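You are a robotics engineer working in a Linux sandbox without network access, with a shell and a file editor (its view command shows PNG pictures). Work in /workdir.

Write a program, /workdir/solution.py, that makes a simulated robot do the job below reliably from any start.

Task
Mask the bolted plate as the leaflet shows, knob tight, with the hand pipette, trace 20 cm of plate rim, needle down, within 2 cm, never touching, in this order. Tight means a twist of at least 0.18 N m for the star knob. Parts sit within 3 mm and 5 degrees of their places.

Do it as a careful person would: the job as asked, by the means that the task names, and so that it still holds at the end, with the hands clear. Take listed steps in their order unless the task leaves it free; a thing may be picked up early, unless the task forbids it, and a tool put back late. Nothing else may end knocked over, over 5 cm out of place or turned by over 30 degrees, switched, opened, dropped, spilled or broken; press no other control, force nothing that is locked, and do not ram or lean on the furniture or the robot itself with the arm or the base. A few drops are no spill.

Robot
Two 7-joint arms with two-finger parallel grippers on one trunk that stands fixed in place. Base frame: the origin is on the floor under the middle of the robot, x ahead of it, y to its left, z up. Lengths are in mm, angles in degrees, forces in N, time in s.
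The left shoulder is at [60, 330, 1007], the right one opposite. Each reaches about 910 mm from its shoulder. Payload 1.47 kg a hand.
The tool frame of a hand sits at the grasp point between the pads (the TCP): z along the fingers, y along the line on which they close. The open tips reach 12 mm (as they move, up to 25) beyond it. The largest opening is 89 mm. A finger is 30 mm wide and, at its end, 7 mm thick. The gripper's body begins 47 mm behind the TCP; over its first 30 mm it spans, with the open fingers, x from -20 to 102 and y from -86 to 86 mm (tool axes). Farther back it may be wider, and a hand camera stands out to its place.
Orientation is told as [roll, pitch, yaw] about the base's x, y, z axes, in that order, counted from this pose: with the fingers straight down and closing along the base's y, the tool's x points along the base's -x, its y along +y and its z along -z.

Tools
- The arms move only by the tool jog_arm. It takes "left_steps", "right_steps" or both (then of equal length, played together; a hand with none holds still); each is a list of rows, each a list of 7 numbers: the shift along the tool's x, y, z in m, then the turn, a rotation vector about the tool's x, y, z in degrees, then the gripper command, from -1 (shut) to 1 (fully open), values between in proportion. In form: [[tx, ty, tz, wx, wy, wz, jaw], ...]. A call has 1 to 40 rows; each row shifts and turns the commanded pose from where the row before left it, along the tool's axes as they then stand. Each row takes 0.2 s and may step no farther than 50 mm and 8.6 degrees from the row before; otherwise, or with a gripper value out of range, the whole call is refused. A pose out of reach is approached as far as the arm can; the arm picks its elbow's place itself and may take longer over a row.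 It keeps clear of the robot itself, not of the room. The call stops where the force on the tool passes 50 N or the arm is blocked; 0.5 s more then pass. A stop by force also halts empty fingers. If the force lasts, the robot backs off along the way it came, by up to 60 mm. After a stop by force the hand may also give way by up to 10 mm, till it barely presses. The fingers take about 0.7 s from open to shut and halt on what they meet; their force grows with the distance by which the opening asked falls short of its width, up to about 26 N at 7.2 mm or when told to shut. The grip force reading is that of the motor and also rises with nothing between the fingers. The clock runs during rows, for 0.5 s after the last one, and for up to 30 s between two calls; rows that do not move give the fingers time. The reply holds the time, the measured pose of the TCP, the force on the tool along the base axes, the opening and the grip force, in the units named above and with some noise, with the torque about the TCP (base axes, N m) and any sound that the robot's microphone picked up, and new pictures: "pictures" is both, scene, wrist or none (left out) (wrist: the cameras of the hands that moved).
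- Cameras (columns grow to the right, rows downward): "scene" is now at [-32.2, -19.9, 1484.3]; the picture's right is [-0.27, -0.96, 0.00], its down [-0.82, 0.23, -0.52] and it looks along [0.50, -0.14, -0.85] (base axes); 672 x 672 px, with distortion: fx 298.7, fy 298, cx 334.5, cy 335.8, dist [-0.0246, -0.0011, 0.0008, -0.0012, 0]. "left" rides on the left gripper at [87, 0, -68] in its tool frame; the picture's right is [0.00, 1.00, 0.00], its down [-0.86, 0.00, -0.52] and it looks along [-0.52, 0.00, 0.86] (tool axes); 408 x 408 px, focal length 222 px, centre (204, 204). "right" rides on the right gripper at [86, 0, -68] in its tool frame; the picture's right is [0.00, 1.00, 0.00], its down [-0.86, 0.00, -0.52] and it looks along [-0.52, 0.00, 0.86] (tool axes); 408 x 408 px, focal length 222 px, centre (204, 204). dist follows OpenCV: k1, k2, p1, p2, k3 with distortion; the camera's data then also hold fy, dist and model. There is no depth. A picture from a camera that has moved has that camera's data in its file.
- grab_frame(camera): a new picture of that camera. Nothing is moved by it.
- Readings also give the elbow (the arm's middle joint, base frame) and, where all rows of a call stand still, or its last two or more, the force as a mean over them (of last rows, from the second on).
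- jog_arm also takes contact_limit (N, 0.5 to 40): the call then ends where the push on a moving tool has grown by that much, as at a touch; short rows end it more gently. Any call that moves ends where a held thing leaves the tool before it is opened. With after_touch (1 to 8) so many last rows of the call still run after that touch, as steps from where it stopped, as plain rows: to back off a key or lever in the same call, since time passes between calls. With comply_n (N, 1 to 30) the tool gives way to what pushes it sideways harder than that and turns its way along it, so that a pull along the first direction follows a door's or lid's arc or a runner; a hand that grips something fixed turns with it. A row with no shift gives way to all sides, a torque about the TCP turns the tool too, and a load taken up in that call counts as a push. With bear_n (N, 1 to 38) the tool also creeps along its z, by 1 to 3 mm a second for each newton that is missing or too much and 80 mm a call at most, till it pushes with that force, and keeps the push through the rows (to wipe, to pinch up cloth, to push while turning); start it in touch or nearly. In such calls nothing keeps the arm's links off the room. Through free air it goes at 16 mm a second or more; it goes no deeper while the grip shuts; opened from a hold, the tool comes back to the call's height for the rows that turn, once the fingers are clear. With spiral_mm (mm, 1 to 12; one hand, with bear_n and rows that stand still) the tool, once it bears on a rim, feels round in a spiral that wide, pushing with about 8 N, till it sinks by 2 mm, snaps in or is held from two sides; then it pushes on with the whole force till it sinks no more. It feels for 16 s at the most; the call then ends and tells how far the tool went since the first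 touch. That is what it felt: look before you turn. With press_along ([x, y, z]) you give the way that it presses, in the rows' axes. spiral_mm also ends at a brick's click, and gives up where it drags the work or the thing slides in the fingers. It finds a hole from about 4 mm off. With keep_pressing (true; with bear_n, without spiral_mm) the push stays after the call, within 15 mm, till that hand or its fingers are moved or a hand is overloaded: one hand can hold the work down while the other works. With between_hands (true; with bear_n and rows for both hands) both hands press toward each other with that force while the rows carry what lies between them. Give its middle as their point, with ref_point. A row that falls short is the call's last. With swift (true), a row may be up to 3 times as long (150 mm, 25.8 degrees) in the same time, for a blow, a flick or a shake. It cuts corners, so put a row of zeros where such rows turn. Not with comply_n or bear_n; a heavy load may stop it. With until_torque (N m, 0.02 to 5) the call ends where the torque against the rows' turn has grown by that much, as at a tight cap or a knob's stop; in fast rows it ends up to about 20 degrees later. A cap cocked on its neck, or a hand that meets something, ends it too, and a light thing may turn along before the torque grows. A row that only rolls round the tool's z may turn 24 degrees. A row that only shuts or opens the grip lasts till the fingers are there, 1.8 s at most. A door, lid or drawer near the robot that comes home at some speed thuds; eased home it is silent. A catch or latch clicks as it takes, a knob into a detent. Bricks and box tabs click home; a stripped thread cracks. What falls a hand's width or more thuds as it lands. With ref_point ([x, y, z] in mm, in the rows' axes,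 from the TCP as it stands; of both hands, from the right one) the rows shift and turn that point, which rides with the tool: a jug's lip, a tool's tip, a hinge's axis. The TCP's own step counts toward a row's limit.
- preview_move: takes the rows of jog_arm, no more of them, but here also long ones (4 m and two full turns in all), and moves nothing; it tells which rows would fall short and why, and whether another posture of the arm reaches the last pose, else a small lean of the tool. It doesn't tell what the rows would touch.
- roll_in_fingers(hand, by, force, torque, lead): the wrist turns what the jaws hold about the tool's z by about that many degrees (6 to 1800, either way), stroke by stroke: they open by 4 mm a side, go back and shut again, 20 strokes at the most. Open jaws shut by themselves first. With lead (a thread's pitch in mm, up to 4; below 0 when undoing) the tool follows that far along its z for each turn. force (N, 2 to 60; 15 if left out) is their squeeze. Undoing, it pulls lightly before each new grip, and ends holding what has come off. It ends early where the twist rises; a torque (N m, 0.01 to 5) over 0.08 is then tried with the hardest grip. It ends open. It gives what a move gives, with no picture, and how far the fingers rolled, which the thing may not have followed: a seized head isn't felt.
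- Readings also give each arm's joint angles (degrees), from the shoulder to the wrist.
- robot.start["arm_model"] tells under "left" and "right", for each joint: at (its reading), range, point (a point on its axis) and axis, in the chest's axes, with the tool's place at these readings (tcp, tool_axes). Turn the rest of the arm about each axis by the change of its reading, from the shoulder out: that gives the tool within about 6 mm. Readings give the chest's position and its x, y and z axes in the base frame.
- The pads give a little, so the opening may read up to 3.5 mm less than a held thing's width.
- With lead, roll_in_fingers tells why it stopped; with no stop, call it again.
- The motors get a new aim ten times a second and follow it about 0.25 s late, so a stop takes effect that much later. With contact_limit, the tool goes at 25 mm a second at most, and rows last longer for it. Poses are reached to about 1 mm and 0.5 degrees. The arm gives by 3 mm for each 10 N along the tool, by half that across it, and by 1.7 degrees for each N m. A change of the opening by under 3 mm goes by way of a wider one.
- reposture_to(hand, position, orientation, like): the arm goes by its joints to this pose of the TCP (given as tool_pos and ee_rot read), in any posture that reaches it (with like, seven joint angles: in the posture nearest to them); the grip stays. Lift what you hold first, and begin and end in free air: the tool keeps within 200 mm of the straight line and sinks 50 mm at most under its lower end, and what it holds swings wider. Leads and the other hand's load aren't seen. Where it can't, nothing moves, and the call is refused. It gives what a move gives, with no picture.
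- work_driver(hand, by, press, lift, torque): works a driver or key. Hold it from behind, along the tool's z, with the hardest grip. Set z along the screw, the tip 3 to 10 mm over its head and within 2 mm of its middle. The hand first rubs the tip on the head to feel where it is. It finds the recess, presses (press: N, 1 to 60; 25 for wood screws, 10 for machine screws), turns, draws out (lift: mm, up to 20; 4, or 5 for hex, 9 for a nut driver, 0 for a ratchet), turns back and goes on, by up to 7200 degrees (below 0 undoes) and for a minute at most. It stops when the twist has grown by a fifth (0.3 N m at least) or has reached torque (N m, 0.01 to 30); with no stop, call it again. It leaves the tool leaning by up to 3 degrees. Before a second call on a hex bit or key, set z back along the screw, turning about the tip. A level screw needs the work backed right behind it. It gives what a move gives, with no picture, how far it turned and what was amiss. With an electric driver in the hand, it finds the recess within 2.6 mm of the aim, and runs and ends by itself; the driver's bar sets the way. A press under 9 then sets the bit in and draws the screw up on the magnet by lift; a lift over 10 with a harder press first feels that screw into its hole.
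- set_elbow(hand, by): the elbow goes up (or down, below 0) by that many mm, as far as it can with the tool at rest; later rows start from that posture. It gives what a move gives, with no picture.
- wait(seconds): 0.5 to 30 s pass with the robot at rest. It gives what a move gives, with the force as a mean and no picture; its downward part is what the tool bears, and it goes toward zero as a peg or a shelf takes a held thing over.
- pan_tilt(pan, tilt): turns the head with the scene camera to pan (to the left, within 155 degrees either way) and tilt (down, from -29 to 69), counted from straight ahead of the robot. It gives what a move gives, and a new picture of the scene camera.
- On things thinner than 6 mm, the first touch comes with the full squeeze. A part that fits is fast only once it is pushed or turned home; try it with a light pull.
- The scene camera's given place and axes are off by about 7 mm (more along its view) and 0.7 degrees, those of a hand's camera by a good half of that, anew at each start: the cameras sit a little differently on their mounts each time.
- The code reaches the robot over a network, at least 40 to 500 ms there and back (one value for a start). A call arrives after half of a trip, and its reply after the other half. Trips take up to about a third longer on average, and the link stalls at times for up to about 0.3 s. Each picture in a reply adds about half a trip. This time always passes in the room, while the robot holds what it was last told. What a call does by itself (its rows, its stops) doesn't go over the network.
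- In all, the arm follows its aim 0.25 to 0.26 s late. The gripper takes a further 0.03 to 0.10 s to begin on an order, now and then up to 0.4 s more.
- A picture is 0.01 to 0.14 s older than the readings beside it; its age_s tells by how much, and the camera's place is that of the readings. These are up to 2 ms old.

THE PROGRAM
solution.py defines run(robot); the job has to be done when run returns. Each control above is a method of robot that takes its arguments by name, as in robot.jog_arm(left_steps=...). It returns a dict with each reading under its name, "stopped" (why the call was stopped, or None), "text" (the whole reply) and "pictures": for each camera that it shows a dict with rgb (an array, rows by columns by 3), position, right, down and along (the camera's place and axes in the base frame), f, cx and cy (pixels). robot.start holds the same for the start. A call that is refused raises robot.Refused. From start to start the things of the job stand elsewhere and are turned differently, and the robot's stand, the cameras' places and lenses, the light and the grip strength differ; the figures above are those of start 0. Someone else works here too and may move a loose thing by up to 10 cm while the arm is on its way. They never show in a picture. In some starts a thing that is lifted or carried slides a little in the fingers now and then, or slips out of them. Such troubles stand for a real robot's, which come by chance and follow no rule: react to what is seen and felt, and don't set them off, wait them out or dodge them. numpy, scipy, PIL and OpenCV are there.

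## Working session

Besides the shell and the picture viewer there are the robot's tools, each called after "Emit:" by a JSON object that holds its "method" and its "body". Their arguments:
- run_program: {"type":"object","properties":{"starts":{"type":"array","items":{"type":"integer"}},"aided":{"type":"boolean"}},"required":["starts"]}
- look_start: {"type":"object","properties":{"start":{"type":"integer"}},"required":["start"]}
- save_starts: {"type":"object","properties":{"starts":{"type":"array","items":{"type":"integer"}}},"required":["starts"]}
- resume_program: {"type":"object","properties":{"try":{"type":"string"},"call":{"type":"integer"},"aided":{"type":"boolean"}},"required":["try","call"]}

Start 0 reads:
time_s: 0.0
left_tool_pos: [471.6, 425.3, 1021.5]
left_ee_rot: [0.0, 0.0, 0.0]
left_force: [-0.2, -0.1, 0.6]
left_torque: [0.02, 0.02, 0.04]
left_finger_gap: 89.0
left_grasp_force: 0.0
left_joint angles: [-38.1, -11.7, 22.9, 119.4, 4.8, 71.5, 162.9]
left_elbow: [61.5, 304.8, 1305.4]
right_tool_pos: [457.1, -72.2, 1034.0]
right_ee_rot: [0.0, 0.0, 0.0]
right_force: [-0.2, 0.3, -0.3]
right_torque: [0.06, 0.03, -0.03]
right_finger_gap: 88.9
right_grasp_force: 0.1
right_joint angles: [28.9, -1.1, 4.1, 107.1, 0.1, 74.0, -147.0]
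right_elbow: [97.5, -304.1, 1302.6]
chest position: [0.1, 0.1, 1007.2]
chest axes: [[1.0, -0.0002, 0.0], [0.0002, 1.0, 0.0], [0.0, 0.0, 1.0]]
head pan, tilt: [-15.9, 58.5]
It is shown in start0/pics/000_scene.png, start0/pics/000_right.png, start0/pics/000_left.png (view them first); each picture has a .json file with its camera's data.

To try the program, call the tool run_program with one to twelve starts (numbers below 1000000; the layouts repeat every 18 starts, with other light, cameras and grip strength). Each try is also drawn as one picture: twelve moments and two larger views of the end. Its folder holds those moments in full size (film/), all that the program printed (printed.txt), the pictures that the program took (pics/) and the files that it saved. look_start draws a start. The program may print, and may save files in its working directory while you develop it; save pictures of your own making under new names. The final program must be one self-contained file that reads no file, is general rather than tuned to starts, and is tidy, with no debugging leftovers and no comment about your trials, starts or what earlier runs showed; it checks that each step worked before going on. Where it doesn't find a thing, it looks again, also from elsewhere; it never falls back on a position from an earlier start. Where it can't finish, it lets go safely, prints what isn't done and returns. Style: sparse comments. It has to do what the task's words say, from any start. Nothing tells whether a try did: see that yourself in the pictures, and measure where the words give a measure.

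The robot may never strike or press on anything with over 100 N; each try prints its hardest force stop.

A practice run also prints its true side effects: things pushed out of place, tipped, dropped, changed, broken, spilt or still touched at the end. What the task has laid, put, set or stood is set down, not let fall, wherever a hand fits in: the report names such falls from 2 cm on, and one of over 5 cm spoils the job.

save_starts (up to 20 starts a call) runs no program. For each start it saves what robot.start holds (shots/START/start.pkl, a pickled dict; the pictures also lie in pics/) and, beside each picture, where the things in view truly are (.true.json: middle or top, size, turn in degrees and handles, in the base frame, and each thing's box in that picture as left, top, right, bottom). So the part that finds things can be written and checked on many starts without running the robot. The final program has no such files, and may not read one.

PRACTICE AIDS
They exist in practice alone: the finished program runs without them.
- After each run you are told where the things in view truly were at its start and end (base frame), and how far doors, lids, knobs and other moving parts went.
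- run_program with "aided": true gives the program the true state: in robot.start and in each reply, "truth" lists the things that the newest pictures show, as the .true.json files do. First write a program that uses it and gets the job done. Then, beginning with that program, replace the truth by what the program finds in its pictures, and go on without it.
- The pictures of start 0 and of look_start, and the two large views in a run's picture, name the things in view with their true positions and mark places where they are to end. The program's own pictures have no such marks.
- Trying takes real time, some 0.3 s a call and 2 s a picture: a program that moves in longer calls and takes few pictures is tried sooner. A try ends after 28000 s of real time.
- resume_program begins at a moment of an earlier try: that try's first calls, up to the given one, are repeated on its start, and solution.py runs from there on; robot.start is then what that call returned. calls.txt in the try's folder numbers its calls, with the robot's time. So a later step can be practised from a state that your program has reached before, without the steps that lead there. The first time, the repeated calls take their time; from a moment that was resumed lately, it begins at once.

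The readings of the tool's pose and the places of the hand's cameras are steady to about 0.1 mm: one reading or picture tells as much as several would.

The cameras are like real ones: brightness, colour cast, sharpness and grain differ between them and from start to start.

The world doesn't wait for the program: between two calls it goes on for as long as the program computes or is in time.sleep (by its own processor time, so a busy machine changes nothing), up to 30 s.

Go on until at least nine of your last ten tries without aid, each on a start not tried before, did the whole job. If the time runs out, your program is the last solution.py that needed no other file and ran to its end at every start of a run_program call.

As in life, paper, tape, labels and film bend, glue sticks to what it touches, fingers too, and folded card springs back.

```bash
cd /workdir; ls -laR . | head -50; cat start0/pics/*.json; nproc; free -g; python3 -c "import cv2, scipy, numpy; print(cv2.__version__, scipy.__version__, numpy.__version__)"
```

```text
.:
total 16
drwxr-xr-x  4 agent agent 4096 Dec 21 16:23 .
drwxr-xr-x 22 root  root  4096 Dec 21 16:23 ..
drwxr-xr-x  2 agent agent 4096 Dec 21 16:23 pics
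drwxr-xr-x  3 agent agent 4096 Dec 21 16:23 start0

./pics:
total 8
drwxr-xr-x 2 agent agent 4096 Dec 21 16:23 .
drwxr-xr-x 4 agent agent 4096 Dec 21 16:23 ..

./start0:
total 12
drwxr-xr-x 3 agent agent 4096 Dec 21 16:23 .
drwxr-xr-x 4 agent agent 4096 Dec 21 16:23 ..
drwxr-xr-x 2 agent agent 4096 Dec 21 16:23 pics

./start0/pics:
total 1004
drwxr-xr-x 2 agent agent   4096 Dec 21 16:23 .
drwxr-xr-x 3 agent agent   4096 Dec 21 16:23 ..
-rw-r--r-- 1 agent agent    193 Jan  1  1970 000_left.json
-rw-r--r-- 1 agent agent 200071 Jan  1  1970 000_left.png
-rw-r--r-- 1 agent agent    188 Jan  1  1970 000_right.json
-rw-r--r-- 1 agent agent 246205 Jan  1  1970 000_right.png
-rw-r--r-- 1 agent agent    275 Jan  1  1970 000_scene.json
-rw-r--r-- 1 agent agent 556928 Jan  1  1970 000_scene.png
{"position": [384.2, 425.3, 1088.7], "right": [0.0003, 1.0, 0.0011], "down": [0.8561, -0.0008, 0.5167], "along": [0.5167, 0.0008, -0.8561], "f": 222.1, "cx": 204.0, "cy": 204.0, "age_s": 0.021}{"position": [370.2, -71.8, 1101.7], "right": [0.0004, 1.0, 0.0013], "down": [0.856, -0.001, 0.517], "along": [0.517, 0.0009, -0.856], "f": 222.1, "cx": 204.0, "cy": 204.0, "age_s": 0.036}{"position": [-32.2, -19.9, 1484.3], "right": [-0.2746, -0.9616, 0.0], "down": [-0.82, 0.2342, -0.5222], "along": [0.5022, -0.1434, -0.8528], "f": 298.7, "cx": 334.5, "cy": 335.8, "fy": 298.0, "dist": [-0.0246, -0.0011, 0.0008, -0.0012, 0], "model": "radial", "age_s": 0.033}2
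               total        used        free      shared  buff/cache   available
Mem:               3           0           3           0           0           3
Swap:              0           0           0
4.12.0 1.16.1 2.3.5
```

View /workdir/start0/pics/000_scene.png

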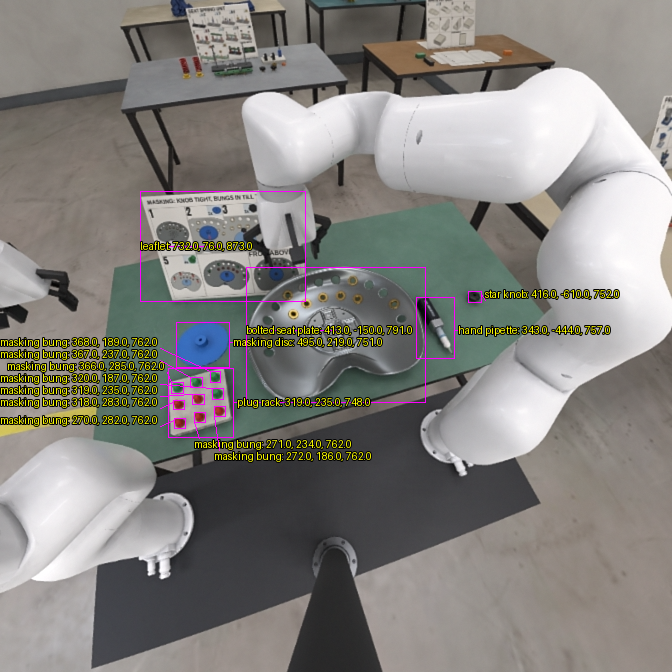

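View /workdir/start0/pics/000_right.png

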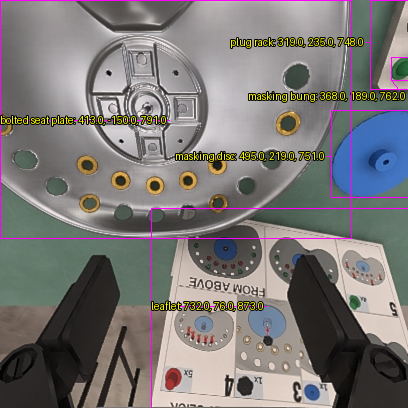

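View /workdir/start0/pics/000_left.png

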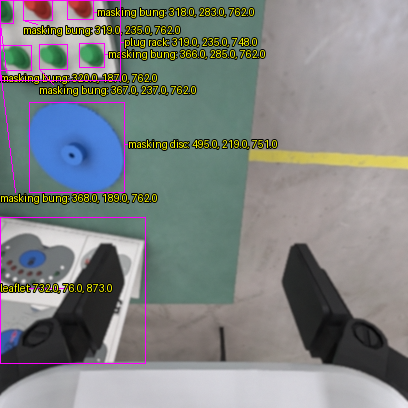

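Emit:
{"method": "save_starts", "body": {"starts": [0,1,2,3,4,5,6,7,8,9,10,11,12,13,14,15,16,17]}}

```text
shots/0: start.pkl, pics/000_scene.true.json, pics/000_right.true.json, pics/000_left.true.json
shots/1: start.pkl, pics/000_scene.true.json, pics/000_right.true.json, pics/000_left.true.json
shots/2: start.pkl, pics/000_scene.true.json, pics/000_right.true.json, pics/000_left.true.json
shots/3: start.pkl, pics/000_scene.true.json, pics/000_right.true.json, pics/000_left.true.json
shots/4: start.pkl, pics/000_scene.true.json, pics/000_right.true.json, pics/000_left.true.json
shots/5: start.pkl, pics/000_scene.true.json, pics/000_right.true.json, pics/000_left.true.json
shots/6: start.pkl, pics/000_scene.true.json, pics/000_right.true.json, pics/000_left.true.json
shots/7: start.pkl, pics/000_scene.true.json, pics/000_right.true.json, pics/000_left.true.json
shots/8: start.pkl, pics/000_scene.true.json, pics/000_right.true.json, pics/000_left.true.json
shots/9: start.pkl, pics/000_scene.true.json, pics/000_right.true.json, pics/000_left.true.json
shots/10: start.pkl, pics/000_scene.true.json, pics/000_right.true.json, pics/000_left.true.json
shots/11: start.pkl, pics/000_scene.true.json, pics/000_right.true.json, pics/000_left.true.json
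shots/12: start.pkl, pics/000_scene.true.json, pics/000_right.true.json, pics/000_left.true.json
shots/13: start.pkl, pics/000_scene.true.json, pics/000_right.true.json, pics/000_left.true.json
shots/14: start.pkl, pics/000_scene.true.json, pics/000_right.true.json, pics/000_left.true.json
shots/15: start.pkl, pics/000_scene.true.json, pics/000_right.true.json, pics/000_left.true.json
shots/16: start.pkl, pics/000_scene.true.json, pics/000_right.true.json, pics/000_left.true.json
shots/17: start.pkl, pics/000_scene.true.json, pics/000_right.true.json, pics/000_left.true.json
```

```bash
cd /workdir; ls -R shots/0; cat shots/0/pics/000_scene.true.json; echo; python3 -c "
import pickle
d=pickle.load(open('shots/0/start.pkl','rb'))
for k,v in d.items():
    if k=='pictures':
        for c,p in v.items(): print(c,{a:(b if a!='rgb' else b.shape) for a,b in p.items()})
    else: print(k,repr(v))
"
```

```text
shots/0:
pics
start.pkl

shots/0/pics:
000_left.json
000_left.png
000_left.true.json
000_right.json
000_right.png
000_right.true.json
000_scene.json
000_scene.png
000_scene.true.json
{"time_s": 0.0, "things": [{"name": "masking disc", "centre": [495.0, 219.0, 751.0], "size": [148.0, 148.0, 22.0], "yaw": -85.0, "tilt": 0, "foot_top_z": [740.0, 762.0], "box": [176, 322, 229, 367]}, {"name": "star knob", "centre": [416.0, -610.0, 752.0], "size": [33.0, 39.0, 23.0], "yaw": -111.0, "tilt": 0, "foot_top_z": [740.0, 763.0], "box": [468, 291, 481, 302]}, {"name": "masking bung", "centre": [270.0, 282.0, 762.0], "size": [23.0, 23.0, 32.0], "yaw": -89.0, "tilt": 0, "foot_top_z": [746.0, 779.0], "box": [174, 418, 185, 428]}, {"name": "masking bung", "centre": [271.0, 234.0, 762.0], "size": [23.0, 23.0, 32.0], "yaw": -89.0, "tilt": 0, "foot_top_z": [746.0, 778.0], "box": [194, 412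, 205, 422]}, {"name": "masking bung", "centre": [272.0, 186.0, 762.0], "size": [23.0, 23.0, 32.0], "yaw": -89.0, "tilt": 0, "foot_top_z": [746.0, 779.0], "box": [214, 406, 225, 416]}, {"name": "masking bung", "centre": [318.0, 283.0, 762.0], "size": [23.0, 23.0, 32.0], "yaw": -89.0, "tilt": 0, "foot_top_z": [746.0, 779.0], "box": [173, 400, 184, 409]}, {"name": "masking bung", "centre": [319.0, 235.0, 762.0], "size": [23.0, 23.0, 32.0], "yaw": -89.0, "tilt": 0, "foot_top_z": [746.0, 778.0], "box": [192, 394, 204, 404]}, {"name": "masking bung", "centre": [320.0, 187.0, 762.0], "size": [26.0, 26.0, 32.0], "yaw": -89.0, "tilt": 0, "foot_top_z": [746.0, 779.0], "box": [212, 388, 223, 399]}, {"name": "masking bung", "centre": [366.0, 285.0, 762.0], "size": [26.0, 26.0, 32.0], "yaw": -89.0, "tilt": 0, "foot_top_z": [746.0, 779.0], "box": [171, 382, 183, 393]}, {"name": "masking bung", "centre": [367.0, 237.0, 762.0], "size": [26.0, 26.0, 32.0], "yaw": -89.0, "tilt": 0, "foot_top_z": [746.0, 778.0], "box": [190, 377, 202, 387]}, {"name": "masking bung", "centre": [368.0, 189.0, 762.0], "size": [26.0, 26.0, 32.0], "yaw": -89.0, "tilt": 0, "foot_top_z": [746.0, 779.0], "box": [210, 371, 220, 382]}, {"name": "hand pipette", "centre": [343.0, -444.0, 757.0], "size": [34.0, 34.0, 205.0], "yaw": -90.0, "tilt": 90, "foot_top_z": [740.0, 774.0], "box": [416, 297, 454, 358]}, {"name": "bolted seat plate", "centre": [413.0, -150.0, 791.0], "size": [477.0, 353.0, 103.0], "yaw": -90.0, "tilt": 0, "foot_top_z": [740.0, 843.0], "box": [246, 267, 425, 402]}, {"name": "plug rack", "centre": [319.0, 235.0, 748.0], "size": [144.0, 144.0, 16.0], "yaw": -89.0, "tilt": 0, "foot_top_z": [740.0, 756.0], "box": [168, 368, 233, 437]}, {"name": "leaflet", "centre": [732.0, 76.0, 873.0], "size": [420.0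, 193.0, 265.0], "yaw": -102.0, "tilt": 0, "foot_top_z": [740.0, 1005.0], "box": [140, 191, 305, 301]}]}
stopped None
text 'time_s: 0.0\nleft_tool_pos: [471.6, 425.3, 1021.5]\nleft_ee_rot: [0.0, 0.0, 0.0]\nleft_force: [-0.2, -0.1, 0.6]\nleft_torque: [0.02, 0.02, 0.04]\nleft_finger_gap: 89.0\nleft_grasp_force: 0.0\nleft_joint angles: [-38.1, -11.7, 22.9, 119.4, 4.8, 71.5, 162.9]\nleft_elbow: [61.5, 304.8, 1305.4]\nright_tool_pos: [457.1, -72.2, 1034.0]\nright_ee_rot: [0.0, 0.0, 0.0]\nright_force: [-0.2, 0.3, -0.3]\nright_torque: [0.06, 0.03, -0.03]\nright_finger_gap: 88.9\nright_grasp_force: 0.1\nright_joint angles: [28.9, -1.1, 4.1, 107.1, 0.1, 74.0, -147.0]\nright_elbow: [97.5, -304.1, 1302.6]\nchest position: [0.1, 0.1, 1007.2]\nchest axes: [[1.0, -0.0002, 0.0], [0.0002, 1.0, 0.0], [0.0, 0.0, 1.0]]\nhead pan, tilt: [-15.9, 58.5]'
time_s 0.0
left_tool_pos [471.6, 425.3, 1021.5]
left_ee_rot [0.0, 0.0, 0.0]
left_force [-0.2, -0.1, 0.6]
left_torque [0.02, 0.02, 0.04]
left_finger_gap 89.0
left_grasp_force 0.0
left_joint angles [-38.1, -11.7, 22.9, 119.4, 4.8, 71.5, 162.9]
left_elbow [61.5, 304.8, 1305.4]
right_tool_pos [457.1, -72.2, 1034.0]
right_ee_rot [0.0, 0.0, 0.0]
right_force [-0.2, 0.3, -0.3]
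right_torque [0.06, 0.03, -0.03]
right_finger_gap 88.9
right_grasp_force 0.1
right_joint angles [28.9, -1.1, 4.1, 107.1, 0.1, 74.0, -147.0]
right_elbow [97.5, -304.1, 1302.6]
chest position [0.1, 0.1, 1007.2]
chest axes [[1.0, -0.0002, 0.0], [0.0002, 1.0, 0.0], [0.0, 0.0, 1.0]]
head pan, tilt [-15.9, 58.5]
scene {'position': array([ -32.2,  -19.9, 1484.3]), 'right': array([-0.2746, -0.9616,  0.    ]), 'down': array([-0.82  ,  0.2342, -0.5222]), 'along': array([ 0.5022, -0.1434, -0.8528]), 'f': 298.7, 'cx': 334.5, 'cy': 335.8, 'fy': 298.0, 'dist': array([-0.0246, -0.0011,  0.0008, -0.0012,  0.    ]), 'model': 'radial', 'age_s': 0.033, 'rgb': (672, 672, 3)}
right {'position': array([ 370.2,  -71.8, 1101.7]), 'right': array([4.0e-04, 1.0e+00, 1.3e-03]), 'down': array([ 0.856, -0.001,  0.517]), 'along': array([ 0.517 ,  0.0009, -0.856 ]), 'f': 222.1, 'cx': 204.0, 'cy': 204.0, 'age_s': 0.036, 'rgb': (408, 408, 3)}
left {'position': array([ 384.2,  425.3, 1088.7]), 'right': array([3.0e-04, 1.0e+00, 1.1e-03]), 'down': array([ 8.561e-01, -8.000e-04,  5.167e-01]), 'along': array([ 5.167e-01,  8.000e-04, -8.561e-01]), 'f': 222.1, 'cx': 204.0, 'cy': 204.0, 'age_s': 0.021, 'rgb': (408, 408, 3)}
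arm_model {'left': {'at': [-38.06, -11.72, 22.89, 119.38, 4.78, 71.5, 162.86], 'range': [[-175.0, 175.0], [-116.0, 118.0], [-175.0, 175.0], [-3.0, 181.0], [-175.0, 175.0], [-95.0, 178.0], [-175.0, 175.0]], 'point': [[60.0, 330.0, 0.0], [60.0, 330.0, 0.0], [13.2, 293.3, 286.9], [63.0, 306.4, 296.7], [398.7, 403.1, 261.3], [398.7, 403.1, 261.3], [471.4, 425.5, 164.3]], 'axis': [[0.0, 0.0, -1.0], [-0.6165, 0.7873, 0.0], [0.1599, 0.1252, -0.9792], [-0.2682, 0.9601, 0.079], [-0.9063, -0.2793, 0.3173], [-0.2945, 0.9557, 0.0], [0.0, 0.0, 1.0]], 'slides': [False, False, False, False, False, False, False], 'tcp': [471.4, 425.5, 14.5], 'tool_axes': [[-1.0, 0.0002, 0.0], [0.0002, 1.0, 0.0], [0.0, 0.0, -1.0]]}, 'right': {'at': [28.86, -1.08, 4.11, 107.13, 0.08, 73.95, -147.05], 'range': [[-175.0, 175.0], [-116.0, 118.0], [-175.0, 175.0], [-3.0, 181.0], [-175.0, 175.0], [-95.0, 178.0], [-175.0, 175.0]], 'point': [[60.0, -330.0, 0.0], [60.0, -330.0, 0.0], [55.1, -332.7, 292.9], [99.2, -304.1, 293.9], [393.3, -113.4, 273.7], [393.3, -113.4, 273.7], [457.1, -72.1, 176.8]], 'axis': [[0.0, 0.0, 1.0], [-0.4827, 0.8758, 0.0], [-0.0166, -0.0091, 0.9998], [-0.5441, 0.839, -0.0014], [0.8065, 0.5226, -0.2764], [-0.5438, 0.8392, -0.0001], [0.0001, 0.0, -1.0]], 'slides': [False, False, False, False, False, False, False], 'tcp': [457.1, -72.1, 27.0], 'tool_axes': [[-1.0, 0.0002, -0.0001], [0.0002, 1.0, 0.0], [0.0001, 0.0, -1.0]]}}
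```

```bash
cd /workdir; mkdir -p dev; python3 -c "
from PIL import Image
for j in range(3):
    W=Image.new('RGB',(672*3,672*2))
    for i in range(6):
        s=j*6+i
        W.paste(Image.open(f'shots/{s}/pics/000_scene.png'),((i%3)*672,(i//3)*672))
    W.save(f'dev/m{j}.png')
"
```

```text
(no output)
```

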